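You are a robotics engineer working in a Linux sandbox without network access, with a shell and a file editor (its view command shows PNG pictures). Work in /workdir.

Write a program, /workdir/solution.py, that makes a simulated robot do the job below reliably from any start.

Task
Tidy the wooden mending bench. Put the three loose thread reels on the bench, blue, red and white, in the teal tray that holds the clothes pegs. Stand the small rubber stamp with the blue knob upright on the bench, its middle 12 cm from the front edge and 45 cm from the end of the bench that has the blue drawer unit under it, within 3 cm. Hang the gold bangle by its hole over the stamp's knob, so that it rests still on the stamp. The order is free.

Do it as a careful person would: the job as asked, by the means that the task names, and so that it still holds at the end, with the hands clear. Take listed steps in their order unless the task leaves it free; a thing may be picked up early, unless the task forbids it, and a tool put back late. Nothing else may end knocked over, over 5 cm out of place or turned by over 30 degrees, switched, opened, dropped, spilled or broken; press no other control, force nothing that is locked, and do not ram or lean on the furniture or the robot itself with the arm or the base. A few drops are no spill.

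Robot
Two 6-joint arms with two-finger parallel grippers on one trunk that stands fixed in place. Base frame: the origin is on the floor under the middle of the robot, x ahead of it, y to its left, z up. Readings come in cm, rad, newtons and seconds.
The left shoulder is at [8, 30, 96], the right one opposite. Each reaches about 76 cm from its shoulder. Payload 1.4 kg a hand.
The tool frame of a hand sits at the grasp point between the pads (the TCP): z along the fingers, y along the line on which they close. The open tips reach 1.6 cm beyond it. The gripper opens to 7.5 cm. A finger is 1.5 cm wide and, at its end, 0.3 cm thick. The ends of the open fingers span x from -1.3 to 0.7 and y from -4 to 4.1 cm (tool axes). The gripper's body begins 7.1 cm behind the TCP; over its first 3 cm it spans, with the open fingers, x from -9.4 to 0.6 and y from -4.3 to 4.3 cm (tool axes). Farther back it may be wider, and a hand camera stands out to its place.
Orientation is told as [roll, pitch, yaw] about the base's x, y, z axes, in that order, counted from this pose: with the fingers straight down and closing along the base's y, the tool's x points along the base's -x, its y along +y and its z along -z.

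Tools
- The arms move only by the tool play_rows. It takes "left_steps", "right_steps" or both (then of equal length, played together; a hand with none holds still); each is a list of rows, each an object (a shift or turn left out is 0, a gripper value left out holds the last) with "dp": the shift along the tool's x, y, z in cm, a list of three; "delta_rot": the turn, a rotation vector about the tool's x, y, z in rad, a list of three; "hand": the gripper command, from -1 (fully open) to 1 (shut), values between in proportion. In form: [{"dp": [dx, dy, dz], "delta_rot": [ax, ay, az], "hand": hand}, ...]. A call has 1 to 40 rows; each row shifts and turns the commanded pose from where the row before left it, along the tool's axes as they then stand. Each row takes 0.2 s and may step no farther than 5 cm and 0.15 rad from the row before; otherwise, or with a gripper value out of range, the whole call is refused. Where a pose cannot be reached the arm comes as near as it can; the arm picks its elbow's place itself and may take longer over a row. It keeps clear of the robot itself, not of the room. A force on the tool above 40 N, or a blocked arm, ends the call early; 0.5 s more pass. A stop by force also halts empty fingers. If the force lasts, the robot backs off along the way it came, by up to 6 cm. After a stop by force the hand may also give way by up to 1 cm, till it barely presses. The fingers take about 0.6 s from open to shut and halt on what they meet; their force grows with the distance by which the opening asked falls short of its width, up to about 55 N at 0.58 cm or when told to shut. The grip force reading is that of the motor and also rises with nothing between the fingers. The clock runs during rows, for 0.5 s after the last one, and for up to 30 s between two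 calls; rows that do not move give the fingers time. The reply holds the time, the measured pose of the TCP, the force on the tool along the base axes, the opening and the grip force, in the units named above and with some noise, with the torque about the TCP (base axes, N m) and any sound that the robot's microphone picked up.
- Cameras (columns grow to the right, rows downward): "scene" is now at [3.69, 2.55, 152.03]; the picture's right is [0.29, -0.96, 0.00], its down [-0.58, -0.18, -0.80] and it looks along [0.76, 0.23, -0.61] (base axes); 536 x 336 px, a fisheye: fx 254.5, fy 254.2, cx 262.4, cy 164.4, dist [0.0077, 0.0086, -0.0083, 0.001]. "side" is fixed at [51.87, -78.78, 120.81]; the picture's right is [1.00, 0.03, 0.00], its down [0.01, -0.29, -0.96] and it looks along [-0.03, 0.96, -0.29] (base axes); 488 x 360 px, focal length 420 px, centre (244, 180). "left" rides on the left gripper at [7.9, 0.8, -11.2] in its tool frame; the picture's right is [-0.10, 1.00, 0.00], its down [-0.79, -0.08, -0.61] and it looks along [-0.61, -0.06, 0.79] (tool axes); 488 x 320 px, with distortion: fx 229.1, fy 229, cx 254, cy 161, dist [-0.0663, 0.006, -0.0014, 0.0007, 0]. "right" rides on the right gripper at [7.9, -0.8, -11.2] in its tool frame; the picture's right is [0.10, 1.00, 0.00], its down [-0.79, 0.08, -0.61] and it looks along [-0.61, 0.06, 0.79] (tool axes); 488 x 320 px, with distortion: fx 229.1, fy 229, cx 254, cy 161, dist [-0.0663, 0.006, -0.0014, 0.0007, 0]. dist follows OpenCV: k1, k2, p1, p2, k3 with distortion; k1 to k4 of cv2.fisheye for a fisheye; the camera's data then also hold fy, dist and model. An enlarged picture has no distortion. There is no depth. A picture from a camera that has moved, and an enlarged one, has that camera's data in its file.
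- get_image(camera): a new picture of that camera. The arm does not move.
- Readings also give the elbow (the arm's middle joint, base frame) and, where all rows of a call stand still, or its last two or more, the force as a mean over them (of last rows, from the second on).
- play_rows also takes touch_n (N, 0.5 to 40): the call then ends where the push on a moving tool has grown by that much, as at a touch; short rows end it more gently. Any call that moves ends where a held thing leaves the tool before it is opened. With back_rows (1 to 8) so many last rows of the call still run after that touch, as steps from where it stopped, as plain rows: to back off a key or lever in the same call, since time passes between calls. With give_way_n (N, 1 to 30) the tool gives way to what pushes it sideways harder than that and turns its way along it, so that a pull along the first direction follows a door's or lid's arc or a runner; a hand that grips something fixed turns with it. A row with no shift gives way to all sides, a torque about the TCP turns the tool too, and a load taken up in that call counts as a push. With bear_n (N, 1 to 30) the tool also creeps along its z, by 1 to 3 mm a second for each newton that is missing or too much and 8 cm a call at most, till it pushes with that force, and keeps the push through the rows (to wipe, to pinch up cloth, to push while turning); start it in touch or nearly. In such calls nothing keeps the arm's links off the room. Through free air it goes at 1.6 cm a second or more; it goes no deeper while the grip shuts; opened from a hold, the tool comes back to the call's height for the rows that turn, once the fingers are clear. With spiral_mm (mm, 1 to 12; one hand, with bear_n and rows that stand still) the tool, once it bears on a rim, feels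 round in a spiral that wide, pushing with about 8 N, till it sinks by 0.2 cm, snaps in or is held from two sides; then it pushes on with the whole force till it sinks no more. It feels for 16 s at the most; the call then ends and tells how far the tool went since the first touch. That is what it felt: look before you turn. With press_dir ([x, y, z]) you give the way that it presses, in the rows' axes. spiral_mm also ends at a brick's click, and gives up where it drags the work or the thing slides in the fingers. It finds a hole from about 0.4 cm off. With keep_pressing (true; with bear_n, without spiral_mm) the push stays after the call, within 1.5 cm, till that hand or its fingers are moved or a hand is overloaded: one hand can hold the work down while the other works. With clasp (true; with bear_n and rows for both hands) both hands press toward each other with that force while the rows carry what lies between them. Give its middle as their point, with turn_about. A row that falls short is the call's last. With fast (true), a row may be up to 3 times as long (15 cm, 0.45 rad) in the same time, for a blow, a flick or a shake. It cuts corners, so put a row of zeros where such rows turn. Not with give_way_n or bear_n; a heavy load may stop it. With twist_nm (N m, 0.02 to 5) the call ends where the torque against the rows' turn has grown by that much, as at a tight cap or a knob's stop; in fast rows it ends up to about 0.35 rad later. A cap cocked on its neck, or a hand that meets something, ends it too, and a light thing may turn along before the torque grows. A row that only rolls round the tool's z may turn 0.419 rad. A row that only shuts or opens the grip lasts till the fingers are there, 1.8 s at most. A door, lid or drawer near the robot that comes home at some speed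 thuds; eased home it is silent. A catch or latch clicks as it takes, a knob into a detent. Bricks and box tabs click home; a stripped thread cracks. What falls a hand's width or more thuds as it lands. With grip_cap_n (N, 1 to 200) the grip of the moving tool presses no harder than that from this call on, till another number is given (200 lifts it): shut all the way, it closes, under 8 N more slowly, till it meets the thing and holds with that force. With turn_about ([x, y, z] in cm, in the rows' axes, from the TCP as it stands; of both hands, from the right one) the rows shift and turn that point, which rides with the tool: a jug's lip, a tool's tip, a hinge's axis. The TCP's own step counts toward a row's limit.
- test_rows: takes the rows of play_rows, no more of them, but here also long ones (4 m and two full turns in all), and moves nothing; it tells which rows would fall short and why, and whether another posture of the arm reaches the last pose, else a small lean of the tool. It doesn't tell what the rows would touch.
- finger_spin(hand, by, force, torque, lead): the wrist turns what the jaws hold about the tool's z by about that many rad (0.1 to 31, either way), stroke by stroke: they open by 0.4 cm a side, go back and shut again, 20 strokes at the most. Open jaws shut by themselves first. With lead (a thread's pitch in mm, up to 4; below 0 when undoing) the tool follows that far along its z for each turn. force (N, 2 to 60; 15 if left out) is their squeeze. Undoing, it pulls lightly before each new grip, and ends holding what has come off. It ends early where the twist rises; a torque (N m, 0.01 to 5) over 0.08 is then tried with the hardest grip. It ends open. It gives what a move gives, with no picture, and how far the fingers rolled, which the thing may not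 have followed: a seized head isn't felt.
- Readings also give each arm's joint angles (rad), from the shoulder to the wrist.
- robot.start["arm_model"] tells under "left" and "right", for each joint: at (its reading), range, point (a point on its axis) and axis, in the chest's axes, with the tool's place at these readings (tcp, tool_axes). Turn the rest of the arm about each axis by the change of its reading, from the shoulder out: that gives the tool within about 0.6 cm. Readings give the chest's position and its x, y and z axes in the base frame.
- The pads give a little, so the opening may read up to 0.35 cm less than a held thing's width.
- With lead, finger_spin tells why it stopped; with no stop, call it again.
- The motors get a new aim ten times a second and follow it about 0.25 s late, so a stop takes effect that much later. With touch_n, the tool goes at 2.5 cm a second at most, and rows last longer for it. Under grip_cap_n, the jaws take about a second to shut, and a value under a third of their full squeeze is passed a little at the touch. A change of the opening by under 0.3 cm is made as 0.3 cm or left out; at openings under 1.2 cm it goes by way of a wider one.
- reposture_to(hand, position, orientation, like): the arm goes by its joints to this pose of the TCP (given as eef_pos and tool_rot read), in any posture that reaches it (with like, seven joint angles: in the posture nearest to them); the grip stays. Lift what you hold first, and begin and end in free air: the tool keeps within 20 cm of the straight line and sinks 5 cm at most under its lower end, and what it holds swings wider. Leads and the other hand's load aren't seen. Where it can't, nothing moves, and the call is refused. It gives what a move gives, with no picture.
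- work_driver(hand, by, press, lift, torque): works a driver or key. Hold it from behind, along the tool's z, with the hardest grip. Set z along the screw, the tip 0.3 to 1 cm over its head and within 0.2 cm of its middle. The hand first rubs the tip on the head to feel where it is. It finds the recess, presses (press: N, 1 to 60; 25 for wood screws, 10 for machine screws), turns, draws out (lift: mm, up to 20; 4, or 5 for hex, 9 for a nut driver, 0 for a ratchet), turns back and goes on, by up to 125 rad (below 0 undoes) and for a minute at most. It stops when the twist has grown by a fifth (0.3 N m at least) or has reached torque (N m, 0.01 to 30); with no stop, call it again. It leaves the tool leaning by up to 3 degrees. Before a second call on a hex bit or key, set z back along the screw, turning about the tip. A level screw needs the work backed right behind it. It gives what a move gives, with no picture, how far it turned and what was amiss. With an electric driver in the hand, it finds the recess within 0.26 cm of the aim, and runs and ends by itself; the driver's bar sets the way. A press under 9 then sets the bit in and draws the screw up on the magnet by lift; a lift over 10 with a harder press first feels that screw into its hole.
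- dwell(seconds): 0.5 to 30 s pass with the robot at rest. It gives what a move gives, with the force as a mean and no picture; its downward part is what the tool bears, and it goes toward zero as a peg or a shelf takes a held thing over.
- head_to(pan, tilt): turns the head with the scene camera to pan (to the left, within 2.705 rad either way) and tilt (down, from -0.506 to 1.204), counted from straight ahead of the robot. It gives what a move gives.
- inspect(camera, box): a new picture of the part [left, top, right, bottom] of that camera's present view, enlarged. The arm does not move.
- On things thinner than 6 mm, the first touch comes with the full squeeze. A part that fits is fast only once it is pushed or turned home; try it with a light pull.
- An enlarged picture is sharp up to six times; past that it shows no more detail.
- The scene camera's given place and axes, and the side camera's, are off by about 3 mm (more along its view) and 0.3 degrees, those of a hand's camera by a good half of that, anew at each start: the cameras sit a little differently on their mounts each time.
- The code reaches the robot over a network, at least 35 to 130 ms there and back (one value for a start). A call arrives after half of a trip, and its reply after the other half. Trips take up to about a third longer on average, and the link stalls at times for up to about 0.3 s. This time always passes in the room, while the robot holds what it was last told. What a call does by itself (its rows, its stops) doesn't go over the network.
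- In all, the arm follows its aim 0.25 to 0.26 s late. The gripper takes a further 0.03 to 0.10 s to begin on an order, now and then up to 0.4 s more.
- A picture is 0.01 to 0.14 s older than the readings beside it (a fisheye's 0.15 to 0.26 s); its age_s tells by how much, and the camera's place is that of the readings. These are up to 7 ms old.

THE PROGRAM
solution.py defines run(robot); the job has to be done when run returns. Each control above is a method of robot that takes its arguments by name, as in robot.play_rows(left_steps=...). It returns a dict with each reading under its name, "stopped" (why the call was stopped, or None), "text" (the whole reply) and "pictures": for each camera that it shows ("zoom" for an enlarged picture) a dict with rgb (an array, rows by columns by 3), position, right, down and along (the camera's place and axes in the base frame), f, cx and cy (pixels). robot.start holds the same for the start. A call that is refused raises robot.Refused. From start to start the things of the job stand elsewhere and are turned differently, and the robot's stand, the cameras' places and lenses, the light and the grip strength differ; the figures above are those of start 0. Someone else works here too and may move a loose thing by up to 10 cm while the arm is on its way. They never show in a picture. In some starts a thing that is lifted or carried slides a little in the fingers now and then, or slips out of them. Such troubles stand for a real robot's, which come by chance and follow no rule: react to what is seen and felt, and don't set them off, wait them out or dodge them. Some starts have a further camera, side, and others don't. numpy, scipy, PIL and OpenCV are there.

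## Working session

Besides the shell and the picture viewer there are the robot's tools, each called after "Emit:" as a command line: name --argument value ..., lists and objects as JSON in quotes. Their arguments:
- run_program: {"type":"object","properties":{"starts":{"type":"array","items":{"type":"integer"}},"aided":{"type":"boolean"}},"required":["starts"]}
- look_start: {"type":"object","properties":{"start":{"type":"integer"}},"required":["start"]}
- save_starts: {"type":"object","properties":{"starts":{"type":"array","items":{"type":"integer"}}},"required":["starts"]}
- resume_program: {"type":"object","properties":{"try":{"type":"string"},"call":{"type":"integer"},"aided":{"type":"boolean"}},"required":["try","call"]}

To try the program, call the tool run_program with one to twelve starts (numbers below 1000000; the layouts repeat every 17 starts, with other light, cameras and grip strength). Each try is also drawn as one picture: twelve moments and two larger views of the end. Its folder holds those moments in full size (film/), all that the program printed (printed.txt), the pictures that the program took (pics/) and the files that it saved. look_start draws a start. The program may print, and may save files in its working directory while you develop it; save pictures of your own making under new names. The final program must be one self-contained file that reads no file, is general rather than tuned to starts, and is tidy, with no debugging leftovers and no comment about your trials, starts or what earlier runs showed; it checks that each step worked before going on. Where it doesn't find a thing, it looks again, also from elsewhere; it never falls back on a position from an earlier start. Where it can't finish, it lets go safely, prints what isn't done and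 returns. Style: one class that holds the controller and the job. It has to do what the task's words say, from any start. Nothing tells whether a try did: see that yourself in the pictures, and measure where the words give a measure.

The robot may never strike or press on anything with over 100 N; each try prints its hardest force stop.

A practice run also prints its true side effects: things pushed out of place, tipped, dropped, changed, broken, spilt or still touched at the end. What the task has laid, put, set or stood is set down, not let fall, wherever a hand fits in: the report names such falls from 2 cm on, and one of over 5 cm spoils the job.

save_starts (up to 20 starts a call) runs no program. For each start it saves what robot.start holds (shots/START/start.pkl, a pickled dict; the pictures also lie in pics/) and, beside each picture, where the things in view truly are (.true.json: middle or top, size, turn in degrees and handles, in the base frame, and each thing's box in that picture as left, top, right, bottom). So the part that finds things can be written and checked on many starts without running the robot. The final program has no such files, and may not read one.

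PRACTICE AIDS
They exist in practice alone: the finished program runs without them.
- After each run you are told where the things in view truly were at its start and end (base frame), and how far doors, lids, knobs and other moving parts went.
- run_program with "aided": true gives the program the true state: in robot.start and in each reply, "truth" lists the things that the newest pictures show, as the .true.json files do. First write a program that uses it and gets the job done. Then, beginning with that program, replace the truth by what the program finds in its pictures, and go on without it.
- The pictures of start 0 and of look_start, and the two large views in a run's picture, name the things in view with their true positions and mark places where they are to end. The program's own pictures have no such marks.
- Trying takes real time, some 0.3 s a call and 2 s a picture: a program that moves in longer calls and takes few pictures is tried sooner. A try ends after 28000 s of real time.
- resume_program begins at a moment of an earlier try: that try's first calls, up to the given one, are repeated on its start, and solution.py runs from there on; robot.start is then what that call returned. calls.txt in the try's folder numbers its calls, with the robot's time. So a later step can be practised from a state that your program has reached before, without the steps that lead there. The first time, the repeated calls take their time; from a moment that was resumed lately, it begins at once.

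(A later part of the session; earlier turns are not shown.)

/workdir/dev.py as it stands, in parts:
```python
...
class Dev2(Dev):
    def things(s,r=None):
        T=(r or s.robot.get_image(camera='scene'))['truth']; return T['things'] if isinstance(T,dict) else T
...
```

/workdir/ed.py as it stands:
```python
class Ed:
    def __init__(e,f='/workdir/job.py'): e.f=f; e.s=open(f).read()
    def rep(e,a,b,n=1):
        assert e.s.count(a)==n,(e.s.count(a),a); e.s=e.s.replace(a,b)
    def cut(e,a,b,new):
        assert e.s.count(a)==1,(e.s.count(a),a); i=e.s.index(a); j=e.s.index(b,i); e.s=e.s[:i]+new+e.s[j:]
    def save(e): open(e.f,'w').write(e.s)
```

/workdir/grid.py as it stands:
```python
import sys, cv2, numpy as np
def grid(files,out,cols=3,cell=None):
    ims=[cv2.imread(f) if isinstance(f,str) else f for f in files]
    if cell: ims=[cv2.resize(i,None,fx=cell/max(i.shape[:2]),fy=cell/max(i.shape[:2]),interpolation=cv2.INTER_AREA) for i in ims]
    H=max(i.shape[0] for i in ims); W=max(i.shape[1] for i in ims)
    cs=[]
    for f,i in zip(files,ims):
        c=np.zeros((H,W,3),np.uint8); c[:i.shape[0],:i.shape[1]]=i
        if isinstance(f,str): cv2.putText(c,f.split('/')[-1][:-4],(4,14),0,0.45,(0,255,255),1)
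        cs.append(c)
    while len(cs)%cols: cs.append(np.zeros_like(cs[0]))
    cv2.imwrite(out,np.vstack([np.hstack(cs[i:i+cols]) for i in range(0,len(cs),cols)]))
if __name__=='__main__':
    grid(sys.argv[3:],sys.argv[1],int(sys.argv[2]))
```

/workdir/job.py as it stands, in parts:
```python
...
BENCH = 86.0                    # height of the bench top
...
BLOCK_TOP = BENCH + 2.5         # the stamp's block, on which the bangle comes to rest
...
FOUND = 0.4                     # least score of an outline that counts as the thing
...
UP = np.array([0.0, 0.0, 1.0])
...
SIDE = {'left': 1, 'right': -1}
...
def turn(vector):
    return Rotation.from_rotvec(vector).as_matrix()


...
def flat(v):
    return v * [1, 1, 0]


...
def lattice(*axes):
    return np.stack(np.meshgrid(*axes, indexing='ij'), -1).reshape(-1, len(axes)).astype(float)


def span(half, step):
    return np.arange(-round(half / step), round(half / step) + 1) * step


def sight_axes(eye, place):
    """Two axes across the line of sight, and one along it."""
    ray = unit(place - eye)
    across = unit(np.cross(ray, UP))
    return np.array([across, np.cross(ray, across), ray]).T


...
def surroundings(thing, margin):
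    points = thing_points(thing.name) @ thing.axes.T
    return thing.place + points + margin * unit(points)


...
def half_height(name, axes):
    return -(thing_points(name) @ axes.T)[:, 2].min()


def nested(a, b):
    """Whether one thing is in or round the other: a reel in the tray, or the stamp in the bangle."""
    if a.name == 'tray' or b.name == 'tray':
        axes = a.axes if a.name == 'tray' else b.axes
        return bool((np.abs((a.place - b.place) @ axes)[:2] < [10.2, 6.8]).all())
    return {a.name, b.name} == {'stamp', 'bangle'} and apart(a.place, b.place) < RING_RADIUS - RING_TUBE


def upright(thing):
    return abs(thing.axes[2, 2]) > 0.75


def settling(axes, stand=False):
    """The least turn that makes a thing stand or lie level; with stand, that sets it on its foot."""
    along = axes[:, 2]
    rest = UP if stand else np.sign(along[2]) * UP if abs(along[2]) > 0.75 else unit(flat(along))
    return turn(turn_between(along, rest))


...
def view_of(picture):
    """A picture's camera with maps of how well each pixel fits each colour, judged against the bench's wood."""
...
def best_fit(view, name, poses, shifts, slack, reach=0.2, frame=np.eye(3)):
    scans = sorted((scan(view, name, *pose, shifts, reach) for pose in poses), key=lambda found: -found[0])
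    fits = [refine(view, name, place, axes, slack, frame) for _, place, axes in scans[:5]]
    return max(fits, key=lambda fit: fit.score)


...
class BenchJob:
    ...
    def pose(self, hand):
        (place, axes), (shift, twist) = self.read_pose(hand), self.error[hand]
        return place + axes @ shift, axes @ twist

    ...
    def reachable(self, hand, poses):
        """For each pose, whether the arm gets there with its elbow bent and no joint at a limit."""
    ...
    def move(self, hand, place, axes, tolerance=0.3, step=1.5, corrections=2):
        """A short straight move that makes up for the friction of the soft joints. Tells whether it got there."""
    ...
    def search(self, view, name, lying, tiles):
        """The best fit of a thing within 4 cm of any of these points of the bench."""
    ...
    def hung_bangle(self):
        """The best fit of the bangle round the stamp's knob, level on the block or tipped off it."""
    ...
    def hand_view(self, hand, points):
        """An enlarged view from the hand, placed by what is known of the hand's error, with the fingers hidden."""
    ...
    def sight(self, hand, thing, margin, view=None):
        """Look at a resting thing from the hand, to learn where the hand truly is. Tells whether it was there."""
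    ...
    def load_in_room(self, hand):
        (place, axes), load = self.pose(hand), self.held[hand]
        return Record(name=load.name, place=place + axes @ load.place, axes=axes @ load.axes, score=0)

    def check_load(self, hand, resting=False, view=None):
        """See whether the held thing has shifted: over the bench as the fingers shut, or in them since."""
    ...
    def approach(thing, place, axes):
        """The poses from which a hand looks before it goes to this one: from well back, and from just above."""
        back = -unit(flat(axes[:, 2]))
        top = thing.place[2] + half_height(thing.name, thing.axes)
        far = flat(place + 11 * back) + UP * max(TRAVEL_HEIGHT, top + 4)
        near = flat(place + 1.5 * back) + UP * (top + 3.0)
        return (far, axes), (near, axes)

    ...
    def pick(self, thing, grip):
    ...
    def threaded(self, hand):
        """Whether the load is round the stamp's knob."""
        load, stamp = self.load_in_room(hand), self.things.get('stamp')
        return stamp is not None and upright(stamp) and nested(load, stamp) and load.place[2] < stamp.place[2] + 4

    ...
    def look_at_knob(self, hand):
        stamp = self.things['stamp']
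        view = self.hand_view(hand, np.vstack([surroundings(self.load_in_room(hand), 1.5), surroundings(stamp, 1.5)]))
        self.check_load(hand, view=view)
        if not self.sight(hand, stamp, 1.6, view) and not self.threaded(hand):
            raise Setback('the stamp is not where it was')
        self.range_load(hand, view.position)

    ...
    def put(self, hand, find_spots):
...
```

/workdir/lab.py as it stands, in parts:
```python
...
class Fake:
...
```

View /workdir/v/b.png

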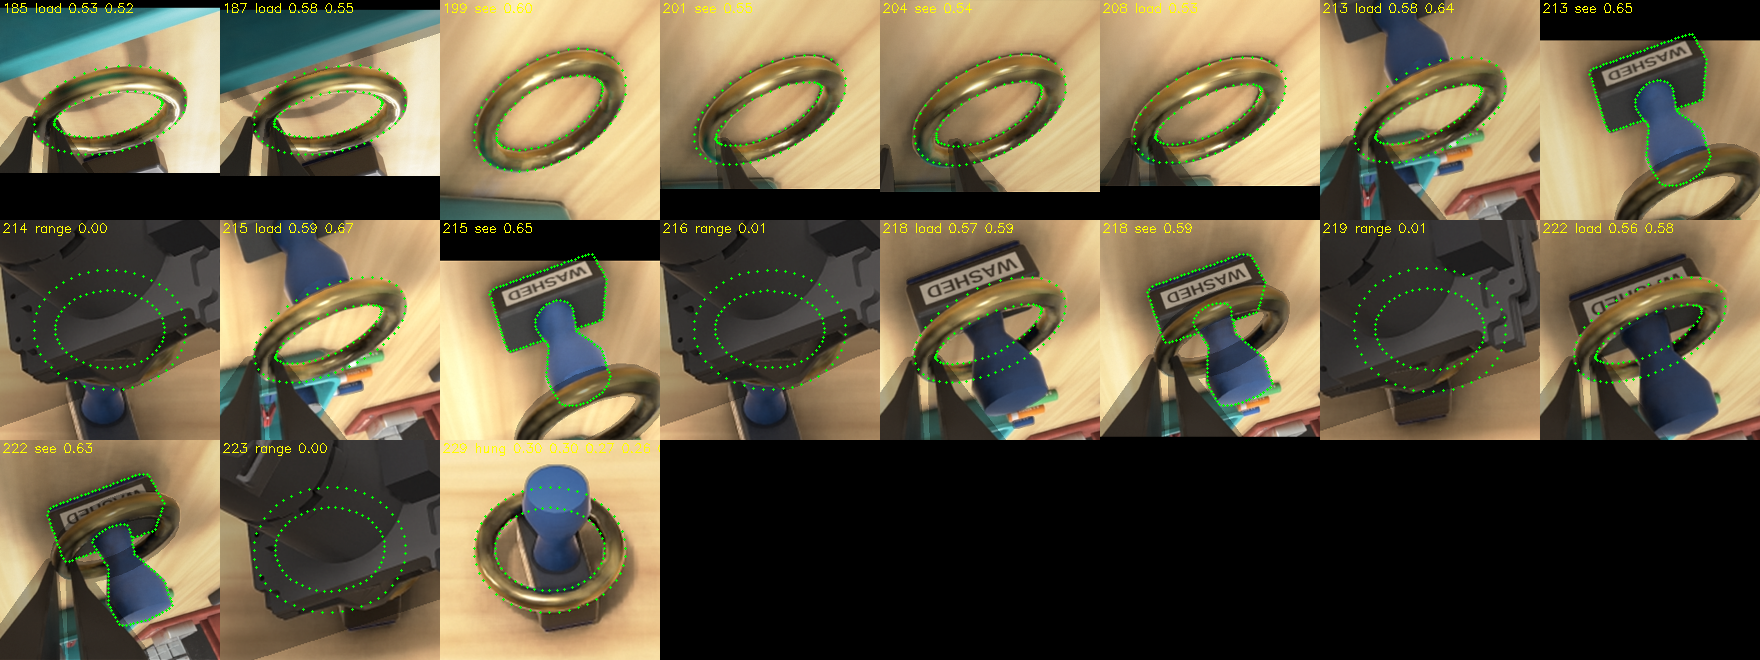

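```bash
cd /workdir && cat > e3.py <<'EOF'
from ed import Ed
e=Ed()
e.rep('''        level = max(level, key=lambda fit: fit.score)
        fit = level if level.score > 0.85 * tipped.score else tipped
''','''        borne = [fit for fit in level if (np.abs((fit.place - foot) @ stamp.axes)[:2] < [0.9, 1.4]).all()]
        fit = max([tipped, *borne], key=lambda fit: fit.score * (0.85 if fit is tipped else 1))
''')
e.cut('''            fine = self.reachable(hand, [pose for grip in grips''','''                far, near = self.approach(thing, grip.place, grip.axes)
                gap''','''            fine = self.reachable(hand, [pose for grip in grips for pose in (
                (grip.place, grip.axes), *self.approach(thing, grip.place, grip.axes),
                (thing.place + level @ (grip.place - thing.place) + lift * UP, level @ grip.axes))])
            for grip in (grip for grip, ok in zip(grips, fine.reshape(-1, 4).all(1)) if ok):
''')
e.rep('''        options = []
        for hand in SIDE:
            grips = list''','''        options, level = [], settling(thing.axes)
        lift = 7.5 if self.on_knob(thing) else 4.5
        for hand in SIDE:
            grips = list''')
e.cut('''    def threaded(self, hand):''','''    def unthread''','''    def on_knob(self, thing):
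        """Whether a thing is round the stamp's knob."""
        stamp = self.things.get('stamp')
        return stamp is not None and upright(stamp) and nested(thing, stamp) and thing.place[2] < stamp.place[2] + 4

''')
e.rep('''        if not self.threaded(hand):
            self.move(hand, place + 2.0''','''        if not self.on_knob(thing):
            self.move(hand, place + 2.0''')
e.rep('''        stamp = self.things['stamp']
        view = self.hand_view(hand, np.vstack([surroundings(self.load_in_room(hand), 1.5), surroundings(stamp, 1.5)]))
        self.check_load(hand, view=view)
        if not self.sight(hand, stamp, 1.6, view) and not self.threaded(hand):''','''        stamp, bangle = self.things['stamp'], self.load_in_room(hand)
        view = self.hand_view(hand, np.vstack([surroundings(bangle, 1.5), surroundings(stamp, 1.5)]))
        self.check_load(hand, view=view)
        if not self.sight(hand, stamp, 1.6, view) and not self.on_knob(bangle):''')
e.rep('''        if self.threaded(hand):
            self.unthread''','''        if self.on_knob(self.load_in_room(hand)):
            self.unthread''')
e.rep('''        bangle, stamp = self.things.get('bangle'), self.things.get('stamp')
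        return bool(bangle and stamp and upright(stamp) and nested(bangle, stamp) and bangle.place[2] > BLOCK_TOP)
''','''        bangle = self.things.get('bangle')
        return bangle is not None and self.on_knob(bangle) and bangle.place[2] > BLOCK_TOP
''')
e.rep('''        spare = load.place[2] - half_height(load.name, load.axes) - support
''','''        spare = max(load.place[2] - half_height(load.name, load.axes) - support, 0)
''')
e.rep('''        hung = may_hang and known and nested(known, stamp)
''','''        hung = may_hang and known and self.on_knob(known)
''')
e.save()
EOF
python3 e3.py; awk 'length>120' job.py; python3 -m pyflakes job.py 2>&1 | head; cat > d6.py <<'EOF'
# every recorded look at a hung ring, with the present code
from lab import *
import re
vec=lambda s:np.array([float(x) for x in s.split()])
for run in sorted(glob.glob('runs/01[79]_start*')+glob.glob('runs/02[1-9]_start*')+glob.glob('runs/012_start*')):
    L=open(run+'/log.txt').read().split('\n'); k=[i for i,l in enumerate(L) if 'hung#' in l]
    if not k: continue
    st,c=pickle.load(open(run+'/calls.pkl','rb')); r=Fake(st); J=BenchJob(r); i=k[-1]
    n=int(re.search(r'hung#(\d+)',L[i]).group(1)); sv=next(l for l in L[i:] if 'survey' in l); m=re.search(r'stam\[([^\]]*)\]',sv)
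    if not m: continue
    J.head=view_of([x for x in c[:n] if x[0]=='get_image'][-1][2]['pictures']['scene']); J.reading=[x[2] for x in c[:n] if x[0] in('play_rows','dwell')][-1]
    v=view_of(c[n-2][2]['pictures']['zoom']); p=vec(m.group(1))
    J.things['stamp']=s=J.search(v,'stamp',False,[flat(p)+BENCH*UP]); r.next=c[n-1][2]['pictures']['zoom']; f=J.hung_bangle()
    print(run[5:],'%.2f'%f.score,(f.place-s.place)@s.axes,'was z',re.findall(r'\[([^\]]*)\]',L[i])[0].split()[2],flush=True)
EOF
python3 d6.py
```

```text
python3.13: No module named pyflakes
012_start22 0.62 [ 0.12 -0.   -0.8 ] was z 89.
012_start23 0.57 [ 0.05  0.26 -0.8 ] was z 89.
012_start24 0.54 [-0.2   0.11 -0.8 ] was z 89.
012_start25 0.60 [-0.33 -0.09 -0.8 ] was z 89.
012_start26 0.69 [-0.33  0.12 -0.8 ] was z 89.
012_start27 0.65 [-0.3   0.03 -0.8 ] was z 89.
012_start29 0.66 [-0.37 -0.4  -0.8 ] was z 89.
012_start30 0.60 [ 0.14 -0.03 -0.8 ] was z 89.
012_start31 0.65 [ 0.02  0.07 -0.8 ] was z 89.
012_start32 0.68 [ 0.03 -0.3  -0.8 ] was z 89.
012_start34 0.69 [ 0.37  0.38 -0.8 ] was z 89.
012_start35 0.69 [-0.07 -0.46 -0.8 ] was z 89.
017_start36 0.70 [ 0.27  0.37 -0.8 ] was z 89.
017_start38 0.58 [ 0.01 -0.1  -0.8 ] was z 89.
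017_start39 0.57 [ 0.12  0.14 -0.8 ] was z 89.
017_start40 0.67 [ 0.21  0.69 -0.8 ] was z 89.
017_start41 0.66 [ 0.17  0.73 -0.8 ] was z 89.
017_start42 0.57 [-0.09 -0.08 -0.8 ] was z 89.
017_start43 0.71 [-0.03  0.11 -0.8 ] was z 89.
017_start44 0.64 [ 0.16 -0.17 -0.8 ] was z 89.
017_start46 0.71 [-0.08 -0.8  -0.8 ] was z 89.
017_start47 0.57 [ 0.12  0.16 -0.8 ] was z 89.
017_start48 0.51 [-1.26  0.55 -1.44] was z 88.36
019_start18 0.56 [ 0.21  0.04 -0.8 ] was z 89.
019_start25 0.55 [ 0.07 -0.04 -0.8 ] was z 89.
019_start48 0.64 [-0.07 -0.21 -0.8 ] was z 89.
021_start18 0.57 [ 0.04 -0.16 -0.8 ] was z 89.
021_start25 0.53 [-0.75 -0.63 -1.95] was z 89.
021_start37 0.48 [ 0.64 -0.11 -0.8 ] was z 89.
021_start41 0.58 [ 0.1   0.03 -0.8 ] was z 89.
021_start46 0.61 [ 0.07  0.37 -0.8 ] was z 89.
021_start48 0.54 [ 1.16 -0.74 -1.44] was z 88.36
```

```bash
cd /workdir && cat > e4.py <<'EOF'
from ed import Ed
e=Ed()
e.cut('''            spins, slides = span(0.6, 0.15)''','''            if swung.score > max(''','''            slides, hinges = lattice([0], [0], np.arange(-1.5, 0.5, 0.1)), [axes[:, 1]]
            slack, frame = [0.015, 0.015, 0.1], np.eye(3)
            swing_slack = [0.1, 0.03, 0.1, 0.005, 0.05, 0.005]
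            if load.name == 'bangle':               # its distance is left to range_load; it can roll in the fingers
                slack, frame = [0.2, 0.2, 0.005], sight_axes(view.position, load.place)
                swing_slack = [0.1, 0.1, 0.1, 0.05, 0.05, 0.05]
                hinges.append(np.cross(axes[:, 1], load.axes[:, 2]))
            seen = best_fit(view, load.name, stays, slides, slack + [0.004] * 3, frame=frame)
            spins = [turn(angle * hinge) for hinge in hinges for angle in span(0.6, 0.15)]
            poses = [(place + spin @ (load.place - place), spin @ load.axes) for spin in spins]
            swung = best_fit(view, load.name, poses, lattice(span(1.2, 0.2), [0], span(1.2, 0.2)) @ axes.T,
                             swing_slack, frame=axes)
''')
e.rep('''        if seen.score >= FOUND:
            self.held[hand].place += (seen.place - load.place) @ frame[:, 2] * frame[:, 2] @ self.pose(hand)[1]
''','''        if seen.score >= FOUND:
            farther = (seen.place - load.place) @ frame[:, 2]
            self.held[hand].place += farther * self.pose(hand)[1].T @ frame[:, 2]
''')
e.rep('''    def look_at_knob(self, hand):
''','''    def look_at_knob(self, hand):
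        """Learn where the bangle is in the hand, and where the hand is by the stamp."""
''')
e.rep('''    def put(self, hand, find_spots):
''','''    def put(self, hand, find_spots):
        """Carry the load to the best of the spots, line it up by sight, set it down and let go."""
''')
e.rep('''    def pick(self, thing, grip):
''','''    def pick(self, thing, grip):
        """Close in on a thing, looking at it again at each stage, and take it."""
''')
e.save()
EOF
python3 e4.py; awk 'length>120' job.py; sed -n '/def pick/,/def transfer/p' job.py; rm -f tip.txt; cp job.py job_v6.py; cp job.py solution.py; python3 -c "
import ast,sys
src=open('solution.py').read(); t=ast.parse(src)
import re
for n in ast.walk(t):
    if isinstance(n,(ast.FunctionDef,ast.ClassDef)) and len(re.findall(r'\b'+n.name+r'\b',src))<2: print('unused',n.name)
for n in t.body:
    if isinstance(n,ast.Assign):
        for x in ast.walk(n.targets[0]):
            if isinstance(x,ast.Name) and len(re.findall(r'\b'+x.id+r'\b',src))<2: print('unused',x.id)
"
```

```text
    def pick(self, thing, grip):
        """Close in on a thing, looking at it again at each stage, and take it."""
        hand = grip.hand
        self.park('left' if hand == 'right' else 'right')
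        far, near = self.approach(thing, grip.place, grip.axes)
        self.travel(hand, *far)
        self.set_opening(hand, grip.opening)
        self.survey()
        if apart(self.things[thing.name].place, thing.place) > 0.6:
            raise Setback(f'the {thing.name} has been moved')
        self.failed_grips.append(grip)
        if not self.sight(hand, thing, 3.0 if hand in self.sighted else 4.0):
            self.error[hand] = NO_ERROR
            self.sighted.discard(hand)
            self.misses[thing.name] += 1
            raise Setback(f'the {thing.name} is not where it was')
        self.misses[thing.name] = 0
        self.travel(hand, *near)
        if not self.sight(hand, thing, 1.6):
            raise Setback(f'the {thing.name} is not where it was')
        self.move(hand, *near, tolerance=0.7, corrections=1)
        if not self.move(hand, grip.place + 1.0 * UP, grip.axes, tolerance=0.4):
            raise Setback(f'the hand is blocked on its way to the {thing.name}')
        self.sight(hand, thing, 1.0)
        self.move(hand, grip.place, grip.axes, tolerance=0.25, step=0.5, corrections=1)
        self.set_opening(hand, 0)
        if abs(self.opening(hand) - grip.width) > 0.45:
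            self.set_opening(hand, grip.opening)
            raise Setback(f'the fingers have missed the {thing.name}')
        self.failed_grips.pop()
        place, axes = self.pose(hand)
        self.held[hand] = self.as_load(thing, grip, place, axes)
        del self.things[thing.name]
        self.check_load(hand, resting=True)
        if not self.on_knob(thing):
            self.move(hand, place + 2.0 * UP, grip.axes, tolerance=0.7, corrections=1)

    def on_knob(self, thing):
        """Whether a thing is round the stamp's knob."""
        stamp = self.things.get('stamp')
        return stamp is not None and upright(stamp) and nested(thing, stamp) and thing.place[2] < stamp.place[2] + 4

    def unthread(self, hand):
        """Level the bangle about its highest point, centre it on the knob and draw it off straight up."""
        ring, (place, axes) = self.load_in_room(hand), self.pose(hand)
        top = ring.place + RING_RADIUS * unit(UP - ring.axes[2, 2] * ring.axes[:, 2])
        level = settling(ring.axes)
        self.move(hand, top + level @ (place - top) + 0.5 * UP, level @ axes, tolerance=0.5, step=0.5, corrections=1)
        spot, = self.knob_spots(ring.name)
        for rise in (1.5, spot.rise):
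            self.look_at_knob(hand)
            ring, (place, axes) = self.load_in_room(hand), self.pose(hand)
            level = settling(ring.axes)
            self.move(hand, spot.place + (RING_TUBE + rise) * UP + level @ (place - ring.place), level @ axes, step=0.8)

    def look_at_knob(self, hand):
        """Learn where the bangle is in the hand, and where the hand is by the stamp."""
        stamp, bangle = self.things['stamp'], self.load_in_room(hand)
        view = self.hand_view(hand, np.vstack([surroundings(bangle, 1.5), surroundings(stamp, 1.5)]))
        self.check_load(hand, view=view)
        if not self.sight(hand, stamp, 1.6, view) and not self.on_knob(bangle):
            raise Setback('the stamp is not where it was')
        self.range_load(hand, view.position)

    def centred(self, hand):
        """Whether the bangle is so near the middle of the stamp's block that it will not tip off."""
        stamp = self.things['stamp']
        return (np.abs((self.load_in_room(hand).place - stamp.place) @ stamp.axes)[:2] < [0.22, 0.5]).all()

    def drop_pose(self, hand, spots):
        drop = self.drops(hand, self.held[hand], self.pose(hand)[1], spots)
        if drop is None:
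            raise Setback(f'no way to set the {self.held[hand].name} down')
        return drop

    def line_up(self, hand, spot):
        """Look at the load and at what it goes onto; returns the pose in which to set it down."""
        if spot.on == 'stamp':
            self.look_at_knob(hand)
        else:
            self.check_load(hand)
            if spot.on == 'tray':
                self.sight_pegs(hand)
        return self.drop_pose(hand, [spot])

    def put(self, hand, find_spots):
        """Carry the load to the best of the spots, line it up by sight, set it down and let go."""
        name = self.held[hand].name
        if self.on_knob(self.load_in_room(hand)):
            self.unthread(hand)
        drop = self.drop_pose(hand, find_spots(name))
        for _ in range(3):
            self.travel(hand, drop.place + drop.spot.rise * UP, drop.axes)
            self.survey()
            spots, before = find_spots(name), drop.spot
            for spot in spots:
                spot.cost += 0.5 * (apart(spot.place, before.place) > 1)
            drop = self.drop_pose(hand, spots)
            if apart(drop.spot.place, before.place) <= 1:
                break
        else:
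            raise Setback('things keep moving')
        for rise, tolerance in ((drop.spot.rise, 0.5), (1.5, 0.4)):
            drop = self.line_up(hand, drop.spot)
            self.move(hand, drop.place + rise * UP, drop.axes, tolerance)
        drop = self.line_up(hand, drop.spot)
        for _ in range(4):
            self.move(hand, drop.place + 0.7 * UP, drop.axes, tolerance=0.25, step=0.7, corrections=1)
            self.move(hand, drop.place - 0.1 * UP, drop.axes, tolerance=0.25, step=0.4, corrections=1)
            if drop.spot.on != 'stamp':
                break
            drop = self.line_up(hand, drop.spot)
            if self.centred(hand):
                break
        if self.pose(hand)[0][2] > drop.place[2] + 1.0:
            raise Setback(f'the {name} does not get down')
        self.release(hand, drop.spot.place[2])

    def release(self, hand, support):
        """Leave the load on a support of this height: open the fingers a little and draw them off upward."""
        thing, load = self.load_in_room(hand), self.held.pop(hand)
        thing.axes = settling(thing.axes) @ thing.axes
        thing.place[2] = support + half_height(thing.name, thing.axes)
        self.things[thing.name] = thing
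        self.set_opening(hand, load.opening)
        place, axes = self.pose(hand)
        aside = 1.2 * unit(flat(place - thing.place)) * (thing.name == 'bangle')
        self.move(hand, place + 1.8 * UP, axes, tolerance=0.7, step=0.6, corrections=1)
        self.move(hand, place + 5 * UP + aside, axes, tolerance=1.0, corrections=0)

    def transfer(self, name, find_spots):
unused __init__
```

Emit:
run_program --starts '[510000,340001,68002,850003,1704,170005,8506,425007,255008,935009,3410,680012]'

```text
start 510000: the program ran to its end; ended at 214 s after 155 calls; force stops 0; side effects: none; picture: runs/022_start510000/film.png
truly, at the start (base frame, cm): thread reel middle [50.3, -4.7, 88.0], turned 132.0 degrees; teal peg tray top [50.0, -22.0, 86.4], turned -90.0 degrees; thread reel middle [41.7, 3.0, 88.0], turned -177.0 degrees; thread reel middle [44.1, -6.6, 88.0], turned -163.0 degrees; self-inking stamp middle [61.1, 2.3, 89.8], turned 129.0 degrees; mending bench top [58.0, -28.0, 86.0], turned -180.0 degrees; bangle middle [47.4, 18.5, 86.5], turned -154.0 degrees; denim pocket middle [51.7, 31.7, 86.1], its own corners [[59.1, 39.0, 86.1], [45.4, 39.4, 86.1], [44.6, 24.7, 86.1], [58.4, 24.3, 86.1]], 100% lying open; peg jaw middle [46.1, -26.8, 86.9], turned to -0.0 degrees (shut 0.0, open 20.0); clothes peg middle [47.1, -26.5, 86.9], turned -90.0 degrees; peg jaw middle [49.6, -26.8, 86.9], turned to -0.0 degrees (shut 0.0, open 20.0); peg jaw middle [46.1, -17.8, 86.9], turned to -0.0 degrees (shut 0.0, open 20.0); soap end middle [49.0, -38.0, 86.5], turned -150.0 degrees; clothes peg middle [50.6, -26.5, 86.9], turned -90.0 degrees; clothes peg middle [47.1, -17.5, 86.9], turned -90.0 degrees; peg tray middle [50.0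, -22.0, 88.0], turned -90.0 degrees
truly, at the end (base frame, cm): thread reel middle [46.4, -24.0, 89.4], turned 116.0 degrees; teal peg tray top [50.0, -22.0, 86.4], turned -90.0 degrees; thread reel middle [53.7, -24.7, 89.4], turned 157.0 degrees; thread reel middle [53.3, -15.9, 89.4], turned -167.0 degrees; self-inking stamp middle [49.8, 3.9, 89.8], turned -176.0 degrees; mending bench top [58.0, -28.0, 86.0], turned -180.0 degrees; bangle middle [49.9, 3.7, 88.9], turned 178.0 degrees; soap end middle [49.0, -44.0, 86.5], turned -90.0 degrees; soap end middle [49.0, -38.0, 86.5], turned -150.0 degrees; peg jaw middle [46.1, -26.8, 86.9], turned to -0.0 degrees (shut 0.0, open 20.0); clothes peg middle [47.1, -26.5, 86.9], turned -90.0 degrees; denim pocket middle [51.7, 31.7, 86.1], its own corners [[59.1, 39.0, 86.1], [45.4, 39.4, 86.1], [44.6, 24.7, 86.1], [58.4, 24.3, 86.1]], 100% lying open; peg jaw middle [49.6, -26.8, 86.9], turned to -0.0 degrees (shut 0.0, open 20.0); soap end middle [55.0, -44.0, 86.5], turned -120.0 degrees; clothes peg middle [50.6, -26.5, 86.9], turned -90.0 degrees; soap end middle [55.0, -38.0, 86.5], turned -180.0 degrees
truly, parts that move: peg jaw turns from 0 (shut) to 20 (open) degrees: -0 at the start, -0 to -0 on the way, -0 at the end; peg jaw turns from 0 (shut) to 20 (open) degrees: -0 at the start, -0 to -0 on the way, -0 at the end; peg jaw turns from 0 (shut) to 20 (open) degrees: -0 at the start, -0 to -0 on the way, -0 at the end; peg jaw turns from 0 (shut) to 20 (open) degrees: -0 at the start, -0 to -0 on the way, -0 at the end; peg jaw turns from 0 (shut) to 20 (open) degrees: -0 at the start, -0 to -0 on the way, -0 at the end; peg jaw turns from 0 (shut) to 20 (open) degrees: -0 at the start, -0 to -0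 on the way, -0 at the end; sewing machine crank turns from 0 (shut) to 360 (open) degrees: -0 at the start, -0 to -0 on the way, -0 at the end; presser foot slides from 0 (shut) to 27 (open) mm: 0 at the start, 0 to 0 on the way, 0 at the end
The blue reel is in the tray.
The red reel is in the tray.
The white reel is in the tray.
The stamp is standing in its place.
The bangle is resting on the stamp.

start 340001: the program ran to its end; ended at 222 s after 161 calls; force stops 0; side effects: none; picture: runs/022_start340001/film.png
truly, at the start (base frame, cm): thread reel middle [39.6, -1.0, 88.0], turned -172.0 degrees; teal peg tray top [45.0, -27.0, 86.4], turned -90.0 degrees; thread reel middle [37.5, -13.4, 88.0], turned 126.0 degrees; thread reel middle [54.9, -15.6, 88.0], turned -178.0 degrees; self-inking stamp middle [56.4, 5.9, 89.8], turned -167.0 degrees; mending bench top [53.0, -33.0, 86.0], turned -180.0 degrees; bangle middle [46.7, 13.4, 86.5], turned 113.0 degrees; denim pocket middle [46.7, 26.7, 86.1], its own corners [[54.1, 34.0, 86.1], [40.4, 34.4, 86.1], [39.6, 19.7, 86.1], [53.4, 19.3, 86.1]], 100% lying open; peg jaw middle [41.1, -31.8, 86.9], turned to -0.0 degrees (shut 0.0, open 20.0); clothes peg middle [42.1, -31.5, 86.9], turned -90.0 degrees; peg jaw middle [41.1, -22.8, 86.9], turned to -0.0 degrees (shut 0.0, open 20.0); clothes peg middle [42.1, -22.5, 86.9], turned -90.0 degrees; peg jaw middle [44.6, -31.8, 86.9], turned to -0.0 degrees (shut 0.0, open 20.0); peg tray middle [45.0, -27.0, 88.0], turned -90.0 degrees; clothes peg middle [45.6, -31.5, 86.9], turned -90.0 degrees; peg jaw middle [44.6, -22.8, 86.9], turned to -0.0 degrees (shut 0.0, open 20.0)
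truly, at the end (base frame, cm): thread reel middle [41.1, -24.3, 89.4], turned 146.0 degrees; teal peg tray top [45.0, -27.0, 86.4], turned -90.0 degrees; thread reel middle [41.7, -29.7, 89.4], turned 145.0 degrees; thread reel middle [48.1, -29.1, 89.4], turned 178.0 degrees; self-inking stamp middle [45.6, -0.6, 89.8], turned -168.0 degrees; mending bench top [53.0, -33.0, 86.0], turned -180.0 degrees; bangle middle [45.8, -0.9, 88.9], turned 82.0 degrees; soap end middle [44.0, -43.0, 86.5], turned -150.0 degrees; soap end middle [44.0, -49.0, 86.5], turned -90.0 degrees; peg jaw middle [41.1, -31.8, 86.9], turned to -0.0 degrees (shut 0.0, open 20.0); clothes peg middle [42.1, -31.5, 86.9], turned -90.0 degrees; peg jaw middle [44.6, -31.8, 86.9], turned to -0.0 degrees (shut 0.0, open 20.0); clothes peg middle [45.6, -31.5, 86.9], turned -90.0 degrees; soap end middle [50.0, -43.0, 86.5], turned -180.0 degrees; soap end middle [50.0, -49.0, 86.5], turned -120.0 degrees; peg tray middle [45.0, -27.0, 88.0], turned -90.0 degrees
truly, parts that move: peg jaw turns from 0 (shut) to 20 (open) degrees: -0 at the start, -0 to -0 on the way, -0 at the end; peg jaw turns from 0 (shut) to 20 (open) degrees: -0 at the start, -0 to -0 on the way, -0 at the end; peg jaw turns from 0 (shut) to 20 (open) degrees: -0 at the start, -0 to -0 on the way, -0 at the end; peg jaw turns from 0 (shut) to 20 (open) degrees: -0 at the start, -0 to -0 on the way, -0 at the end; peg jaw turns from 0 (shut) to 20 (open) degrees: -0 at the start, -0 to -0 on the way, -0 at the end; peg jaw turns from 0 (shut) to 20 (open) degrees: -0 at the start, -0 to -0 on the way, -0 at the end; sewing machine crank turns from 0 (shut) to 360 (open) degrees: -0 at the start, -0 to -0 on the way, -0 at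 the end; peg jaw turns from 0 (shut) to 20 (open) degrees: -0 at the start, -0 to -0 on the way, -0 at the end
The blue reel is in the tray.
The red reel is in the tray.
The white reel is in the tray.
The stamp is standing in its place.
The bangle is resting on the stamp.

start 68002: the program ran to its end; ended at 225 s after 160 calls; force stops 0; side effects: none; picture: runs/022_start68002/film.png
truly, at the start (base frame, cm): thread reel middle [40.9, -13.4, 88.0], turned 114.0 degrees; teal peg tray top [45.0, -27.0, 86.4], turned -90.0 degrees; thread reel middle [40.0, -0.2, 88.0], turned 150.0 degrees; thread reel middle [58.3, -11.4, 88.0], turned 59.0 degrees; self-inking stamp middle [54.7, -2.0, 89.8], turned -57.0 degrees; mending bench top [53.0, -33.0, 86.0], turned -180.0 degrees; bangle middle [54.6, 9.9, 86.5], turned 95.0 degrees; denim pocket middle [46.7, 26.7, 86.1], its own corners [[54.1, 34.0, 86.1], [40.4, 34.4, 86.1], [39.6, 19.7, 86.1], [53.4, 19.3, 86.1]], 100% lying open; peg jaw middle [41.1, -31.8, 86.9], turned to -0.0 degrees (shut 0.0, open 20.0); clothes peg middle [42.1, -31.5, 86.9], turned -90.0 degrees; peg jaw middle [41.1, -22.8, 86.9], turned to -0.0 degrees (shut 0.0, open 20.0); clothes peg middle [42.1, -22.5, 86.9], turned -90.0 degrees; peg jaw middle [44.6, -31.8, 86.9], turned to -0.0 degrees (shut 0.0, open 20.0); peg tray middle [45.0, -27.0, 88.0], turned -90.0 degrees; clothes peg middle [45.6, -31.5, 86.9], turned -90.0 degrees; peg jaw middle [44.6, -22.8, 86.9], turned to -0.0 degrees (shut 0.0, open 20.0)
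truly, at the end (base frame, cm): thread reel middle [40.9, -21.4, 89.4], turned 132.0 degrees; teal peg tray top [45.0, -27.0, 86.4], turned -90.0 degrees; thread reel middle [41.5, -29.9, 89.4], turned 110.0 degrees; thread reel middle [48.8, -23.3, 89.4], turned 47.0 degrees; self-inking stamp middle [44.5, -0.3, 89.8], turned 7.0 degrees; mending bench top [53.0, -33.0, 86.0], turned -180.0 degrees; bangle middle [44.5, -0.3, 88.9], turned 58.0 degrees; soap end middle [44.0, -43.0, 86.5], turned -150.0 degrees; peg jaw middle [41.1, -31.8, 86.9], turned to -0.0 degrees (shut 0.0, open 20.0); soap end middle [44.0, -49.0, 86.5], turned -90.0 degrees; clothes peg middle [42.1, -31.5, 86.9], turned -90.0 degrees; peg jaw middle [44.6, -31.8, 86.9], turned to -0.0 degrees (shut 0.0, open 20.0); clothes peg middle [45.6, -31.5, 86.9], turned -90.0 degrees; soap end middle [50.0, -43.0, 86.5], turned -180.0 degrees; peg tray middle [45.0, -27.0, 88.0], turned -90.0 degrees; peg jaw middle [48.1, -31.8, 86.9], turned to -0.0 degrees (shut 0.0, open 20.0)
truly, parts that move: peg jaw turns from 0 (shut) to 20 (open) degrees: -0 at the start, -0 to -0 on the way, -0 at the end; peg jaw turns from 0 (shut) to 20 (open) degrees: -0 at the start, -0 to -0 on the way, -0 at the end; peg jaw turns from 0 (shut) to 20 (open) degrees: -0 at the start, -0 to -0 on the way, -0 at the end; peg jaw turns from 0 (shut) to 20 (open) degrees: -0 at the start, -0 to -0 on the way, -0 at the end; peg jaw turns from 0 (shut) to 20 (open) degrees: -0 at the start, -0 to -0 on the way, -0 at the end; peg jaw turns from 0 (shut) to 20 (open) degrees: -0 at the start, -0 to -0 on the way, -0 at the end; peg jaw turns from 0 (shut) to 20 (open) degrees: -0 at the start, -0 to -0 on the way,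 -0 at the end; peg jaw turns from 0 (shut) to 20 (open) degrees: -0 at the start, -0 to -0 on the way, -0 at the end
Setback: the white reel is not where it was.
The blue reel is in the tray.
The red reel is in the tray.
The white reel is in the tray.
The stamp is standing in its place.
The bangle is resting on the stamp.

start 850003: the program ran to its end; ended at 225 s after 157 calls; force stops 0; side effects: none; picture: runs/022_start850003/film.png
truly, at the start (base frame, cm): thread reel middle [40.8, -15.0, 88.0], turned -91.0 degrees; teal peg tray top [50.0, -22.0, 86.4], turned -90.0 degrees; thread reel middle [49.3, 1.0, 88.0], turned -61.0 degrees; thread reel middle [47.9, -4.6, 88.0], turned 177.0 degrees; self-inking stamp middle [59.6, 2.5, 89.8], turned 142.0 degrees; mending bench top [58.0, -28.0, 86.0], turned -180.0 degrees; bangle middle [53.3, 16.7, 86.5], turned -122.0 degrees; denim pocket middle [51.7, 31.7, 86.1], its own corners [[59.1, 39.0, 86.1], [45.4, 39.4, 86.1], [44.6, 24.7, 86.1], [58.4, 24.3, 86.1]], 100% lying open; peg jaw middle [46.1, -26.8, 86.9], turned to -0.0 degrees (shut 0.0, open 20.0); clothes peg middle [47.1, -26.5, 86.9], turned -90.0 degrees; peg jaw middle [49.6, -26.8, 86.9], turned to -0.0 degrees (shut 0.0, open 20.0); peg jaw middle [46.1, -17.8, 86.9], turned to -0.0 degrees (shut 0.0, open 20.0); clothes peg middle [50.6, -26.5, 86.9], turned -90.0 degrees; clothes peg middle [47.1, -17.5, 86.9], turned -90.0 degrees; peg tray middle [50.0, -22.0, 88.0], turned -90.0 degrees; peg jaw middle [49.6, -17.8, 86.9], turned to -0.0 degrees (shut 0.0, open 20.0)
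truly, at the end (base frame, cm): thread reel middle [51.6, -16.2, 88.4], turned -81.0 degrees; teal peg tray top [50.0, -22.0, 86.4], turned -90.0 degrees; thread reel middle [46.5, -24.4, 89.4], turned -97.0 degrees; thread reel middle [53.7, -24.6, 89.4], turned 153.0 degrees; self-inking stamp middle [50.8, 5.2, 89.8], turned -164.0 degrees; mending bench top [58.0, -28.0, 86.0], turned -180.0 degrees; bangle middle [50.9, 5.2, 88.9], turned -130.0 degrees; soap end middle [49.0, -44.0, 86.5], turned -90.0 degrees; soap end middle [49.0, -38.0, 86.5], turned -150.0 degrees; peg jaw middle [46.1, -26.8, 86.9], turned to -0.0 degrees (shut 0.0, open 20.0); clothes peg middle [47.1, -26.5, 86.9], turned -90.0 degrees; denim pocket middle [51.7, 31.7, 86.1], its own corners [[59.1, 39.0, 86.1], [45.4, 39.4, 86.1], [44.6, 24.7, 86.1], [58.4, 24.3, 86.1]], 100% lying open; peg jaw middle [49.6, -26.8, 86.9], turned to -0.0 degrees (shut 0.0, open 20.0); soap end middle [55.0, -44.0, 86.5], turned -120.0 degrees; soap end middle [55.0, -38.0, 86.5], turned -180.0 degrees; clothes peg middle [50.6, -26.5, 86.9], turned -90.0 degrees
truly, parts that move: peg jaw turns from 0 (shut) to 20 (open) degrees: -0 at the start, -0 to -0 on the way, -0 at the end; peg jaw turns from 0 (shut) to 20 (open) degrees: -0 at the start, -0 to -0 on the way, -0 at the end; peg jaw turns from 0 (shut) to 20 (open) degrees: -0 at the start, -0 to -0 on the way, -0 at the end; peg jaw turns from 0 (shut) to 20 (open) degrees: -0 at the start, -0 to -0 on the way, -0 at the end; peg jaw turns from 0 (shut) to 20 (open) degrees: -0 at the start, -0 to -0 on the way, -0 at the end; peg jaw turns from 0 (shut) to 20 (open) degrees: -0 at the start, -0 to -0 on the way, -0 at the end; peg jaw turns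 from 0 (shut) to 20 (open) degrees: -0 at the start, -0 to -0 on the way, -0 at the end; peg jaw turns from 0 (shut) to 20 (open) degrees: -0 at the start, -0 to -0 on the way, -0 at the end
The blue reel is in the tray.
The red reel is in the tray.
The white reel is in the tray.
The stamp is standing in its place.
The bangle is resting on the stamp.

start 1704: the program ran to its end; ended at 212 s after 154 calls; force stops 0; side effects: none; picture: runs/022_start1704/film.png
truly, at the start (base frame, cm): thread reel middle [37.8, -3.7, 88.0], turned -78.0 degrees; teal peg tray top [45.0, -22.0, 86.4], turned -90.0 degrees; thread reel middle [37.2, 14.4, 88.0], turned 70.0 degrees; thread reel middle [46.3, -7.4, 88.0], turned -125.0 degrees; self-inking stamp middle [54.2, 4.0, 89.8], turned -127.0 degrees; mending bench top [53.0, -28.0, 86.0], turned -180.0 degrees; bangle middle [53.5, 17.9, 86.5], turned -55.0 degrees; denim pocket middle [46.7, 31.7, 86.1], its own corners [[54.1, 39.0, 86.1], [40.4, 39.4, 86.1], [39.6, 24.7, 86.1], [53.4, 24.3, 86.1]], 100% lying open; peg jaw middle [41.1, -26.8, 86.9], turned to -0.0 degrees (shut 0.0, open 20.0); clothes peg middle [42.1, -26.5, 86.9], turned -90.0 degrees; peg jaw middle [44.6, -26.8, 86.9], turned to -0.0 degrees (shut 0.0, open 20.0); clothes peg middle [45.6, -26.5, 86.9], turned -90.0 degrees; peg jaw middle [41.1, -17.8, 86.9], turned to -0.0 degrees (shut 0.0, open 20.0); peg tray middle [45.0, -22.0, 88.0], turned -90.0 degrees; clothes peg middle [42.1, -17.5, 86.9], turned -90.0 degrees; peg jaw middle [48.1, -26.8, 86.9], turned to -0.0 degrees (shut 0.0, open 20.0)
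truly, at the end (base frame, cm): thread reel middle [41.7, -16.2, 89.4], turned -102.0 degrees; teal peg tray top [45.0, -22.0, 86.4], turned -90.0 degrees; thread reel middle [41.7, -25.1, 89.4], turned 32.0 degrees; thread reel middle [48.0, -17.2, 89.4], turned -97.0 degrees; self-inking stamp middle [45.2, 4.1, 89.8], turned -133.0 degrees; mending bench top [53.0, -28.0, 86.0], turned -180.0 degrees; bangle middle [45.2, 4.1, 88.9], turned -70.0 degrees; soap end middle [44.0, -44.0, 86.5], turned -90.0 degrees; soap end middle [44.0, -38.0, 86.5], turned -150.0 degrees; peg jaw middle [41.1, -26.8, 86.9], turned to -0.0 degrees (shut 0.0, open 20.0); clothes peg middle [42.1, -26.5, 86.9], turned -90.0 degrees; denim pocket middle [46.7, 31.7, 86.1], its own corners [[54.1, 39.0, 86.1], [40.4, 39.4, 86.1], [39.6, 24.7, 86.1], [53.4, 24.3, 86.1]], 100% lying open; soap end middle [50.0, -44.0, 86.5], turned -120.0 degrees; peg jaw middle [44.6, -26.8, 86.9], turned to -0.0 degrees (shut 0.0, open 20.0); soap end middle [50.0, -38.0, 86.5], turned -180.0 degrees; clothes peg middle [45.6, -26.5, 86.9], turned -90.0 degrees
truly, parts that move: peg jaw turns from 0 (shut) to 20 (open) degrees: -0 at the start, -0 to -0 on the way, -0 at the end; peg jaw turns from 0 (shut) to 20 (open) degrees: -0 at the start, -0 to -0 on the way, -0 at the end; peg jaw turns from 0 (shut) to 20 (open) degrees: -0 at the start, -0 to -0 on the way, -0 at the end; peg jaw turns from 0 (shut) to 20 (open) degrees: -0 at the start, -0 to -0 on the way, -0 at the end; peg jaw turns from 0 (shut) to 20 (open) degrees: -0 at the start, -0 to -0 on the way, -0 at the end; peg jaw turns from 0 (shut) to 20 (open) degrees: -0 at the start, -0 to -0 on the way, -0 at the end; sewing machine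 crank turns from 0 (shut) to 360 (open) degrees: -0 at the start, -0 to -0 on the way, -0 at the end; presser foot slides from 0 (shut) to 27 (open) mm: 0 at the start, 0 to 0 on the way, 0 at the end
The blue reel is in the tray.
The red reel is in the tray.
The white reel is in the tray.
The stamp is standing in its place.
The bangle is resting on the stamp.

start 170005: the program ran to its end; ended at 300 s after 226 calls; force stops 0; side effects: none; picture: runs/022_start170005/film.png
truly, at the start (base frame, cm): thread reel middle [39.3, -16.8, 88.0], turned -90.0 degrees; teal peg tray top [50.0, -22.0, 86.4], turned -90.0 degrees; thread reel middle [46.9, 13.4, 88.0], turned 160.0 degrees; thread reel middle [47.6, -0.3, 88.0], turned -173.0 degrees; self-inking stamp middle [57.3, 1.6, 89.8], turned -131.0 degrees; mending bench top [58.0, -28.0, 86.0], turned -180.0 degrees; bangle middle [61.2, 13.0, 86.5], turned -121.0 degrees; denim pocket middle [51.7, 31.7, 86.1], its own corners [[59.1, 39.0, 86.1], [45.4, 39.4, 86.1], [44.6, 24.7, 86.1], [58.4, 24.3, 86.1]], 100% lying open; peg jaw middle [46.1, -26.8, 86.9], turned to -0.0 degrees (shut 0.0, open 20.0); clothes peg middle [47.1, -26.5, 86.9], turned -90.0 degrees; peg jaw middle [49.6, -26.8, 86.9], turned to -0.0 degrees (shut 0.0, open 20.0); clothes peg middle [50.6, -26.5, 86.9], turned -90.0 degrees; clothes peg middle [47.1, -17.5, 86.9], turned -90.0 degrees; peg tray middle [50.0, -22.0, 88.0], turned -90.0 degrees; peg jaw middle [49.6, -17.8, 86.9], turned to -0.0 degrees (shut 0.0, open 20.0); peg jaw middle [53.1, -26.8, 86.9], turned to -0.0 degrees (shut 0.0, open 20.0)
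truly, at the end (base frame, cm): thread reel middle [53.6, -24.9, 89.4], turned -105.0 degrees; teal peg tray top [50.0, -22.0, 86.4], turned -90.0 degrees; thread reel middle [51.4, -16.0, 88.4], turned 100.0 degrees; thread reel middle [46.6, -24.6, 89.4], turned 158.0 degrees; self-inking stamp middle [50.5, 4.2, 89.8], turned -132.0 degrees; mending bench top [58.0, -28.0, 86.0], turned -180.0 degrees; bangle middle [50.4, 4.2, 88.9], turned -147.0 degrees; soap end middle [49.0, -44.0, 86.5], turned -90.0 degrees; soap end middle [49.0, -38.0, 86.5], turned -150.0 degrees; peg jaw middle [46.1, -26.8, 86.9], turned to -0.0 degrees (shut 0.0, open 20.0); clothes peg middle [47.1, -26.5, 86.9], turned -90.0 degrees; peg jaw middle [49.6, -26.8, 86.9], turned to -0.0 degrees (shut 0.0, open 20.0); soap end middle [55.0, -44.0, 86.5], turned -120.0 degrees; clothes peg middle [50.6, -26.5, 86.9], turned -90.0 degrees; soap end middle [55.0, -38.0, 86.5], turned -180.0 degrees; denim pocket middle [51.7, 31.7, 86.1], its own corners [[59.1, 39.0, 86.1], [45.4, 39.4, 86.1], [44.6, 24.7, 86.1], [58.4, 24.3, 86.1]], 100% lying open
truly, parts that move: peg jaw turns from 0 (shut) to 20 (open) degrees: -0 at the start, -0 to -0 on the way, -0 at the end; peg jaw turns from 0 (shut) to 20 (open) degrees: -0 at the start, -0 to -0 on the way, -0 at the end; peg jaw turns from 0 (shut) to 20 (open) degrees: -0 at the start, -0 to -0 on the way, -0 at the end; peg jaw turns from 0 (shut) to 20 (open) degrees: -0 at the start, -0 to -0 on the way, -0 at the end; peg jaw turns from 0 (shut) to 20 (open) degrees: -0 at the start, -0 to -0 on the way, -0 at the end; peg jaw turns from 0 (shut) to 20 (open) degrees: -0 at the start, -0 to -0 on the way, -0 at the end; peg jaw turns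 from 0 (shut) to 20 (open) degrees: -0 at the start, -0 to -0 on the way, -0 at the end; peg jaw turns from 0 (shut) to 20 (open) degrees: -0 at the start, -0 to -0 on the way, -0 at the end
The blue reel is in the tray.
The red reel was left in the tray, but the last look did not show it.
The white reel is in the tray.
The stamp is standing in its place.
The bangle is resting on the stamp.

start 8506: the program ran to its end; ended at 391 s after 277 calls; force stops 0; side effects: none; picture: runs/022_start8506/film.png
truly, at the start (base frame, cm): thread reel middle [46.4, -1.4, 88.0], turned 73.0 degrees; teal peg tray top [50.0, -17.0, 86.4], turned -90.0 degrees; thread reel middle [39.4, 13.8, 88.0], turned -87.0 degrees; thread reel middle [58.1, -3.8, 88.0], turned -100.0 degrees; self-inking stamp middle [58.7, 12.0, 89.8], turned 179.0 degrees; mending bench top [58.0, -23.0, 86.0], turned -180.0 degrees; bangle middle [50.6, 21.5, 86.5], turned 120.0 degrees; denim pocket middle [51.7, 36.7, 86.1], its own corners [[59.1, 44.0, 86.1], [45.4, 44.4, 86.1], [44.6, 29.7, 86.1], [58.4, 29.3, 86.1]], 100% lying open; peg jaw middle [46.1, -21.8, 86.9], turned to -0.0 degrees (shut 0.0, open 20.0); clothes peg middle [47.1, -21.5, 86.9], turned -90.0 degrees; soap end middle [49.0, -33.0, 86.5], turned -150.0 degrees; soap end middle [49.0, -39.0, 86.5], turned -90.0 degrees; peg jaw middle [49.6, -21.8, 86.9], turned to -0.0 degrees (shut 0.0, open 20.0); clothes peg middle [50.6, -21.5, 86.9], turned -90.0 degrees; peg jaw middle [46.1, -12.8, 86.9], turned to -0.0 degrees (shut 0.0, open 20.0); peg tray middle [50.0, -17.0, 88.0], turned -90.0 degrees
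truly, at the end (base frame, cm): thread reel middle [50.7, -19.5, 89.4], turned 51.0 degrees; teal peg tray top [50.0, -17.0, 86.4], turned -90.0 degrees; thread reel middle [54.4, -19.5, 89.4], turned -129.0 degrees; thread reel middle [47.1, -19.9, 89.4], turned -112.0 degrees; self-inking stamp middle [49.6, 9.1, 89.8], turned -165.0 degrees; mending bench top [58.0, -23.0, 86.0], turned -180.0 degrees; bangle middle [49.7, 9.1, 88.9], turned 95.0 degrees; soap end middle [49.0, -39.0, 86.5], turned -90.0 degrees; soap end middle [49.0, -33.0, 86.5], turned -150.0 degrees; denim pocket middle [51.7, 36.7, 86.1], its own corners [[59.1, 44.0, 86.1], [45.4, 44.4, 86.1], [44.6, 29.7, 86.1], [58.4, 29.3, 86.1]], 100% lying open; peg jaw middle [46.1, -21.8, 86.9], turned to -0.0 degrees (shut 0.0, open 20.0); clothes peg middle [47.1, -21.5, 86.9], turned -90.0 degrees; soap end middle [55.0, -39.0, 86.5], turned -120.0 degrees; soap end middle [55.0, -33.0, 86.5], turned -180.0 degrees; peg jaw middle [49.6, -21.8, 86.9], turned to -0.0 degrees (shut 0.0, open 20.0); clothes peg middle [50.6, -21.5, 86.9], turned -90.0 degrees
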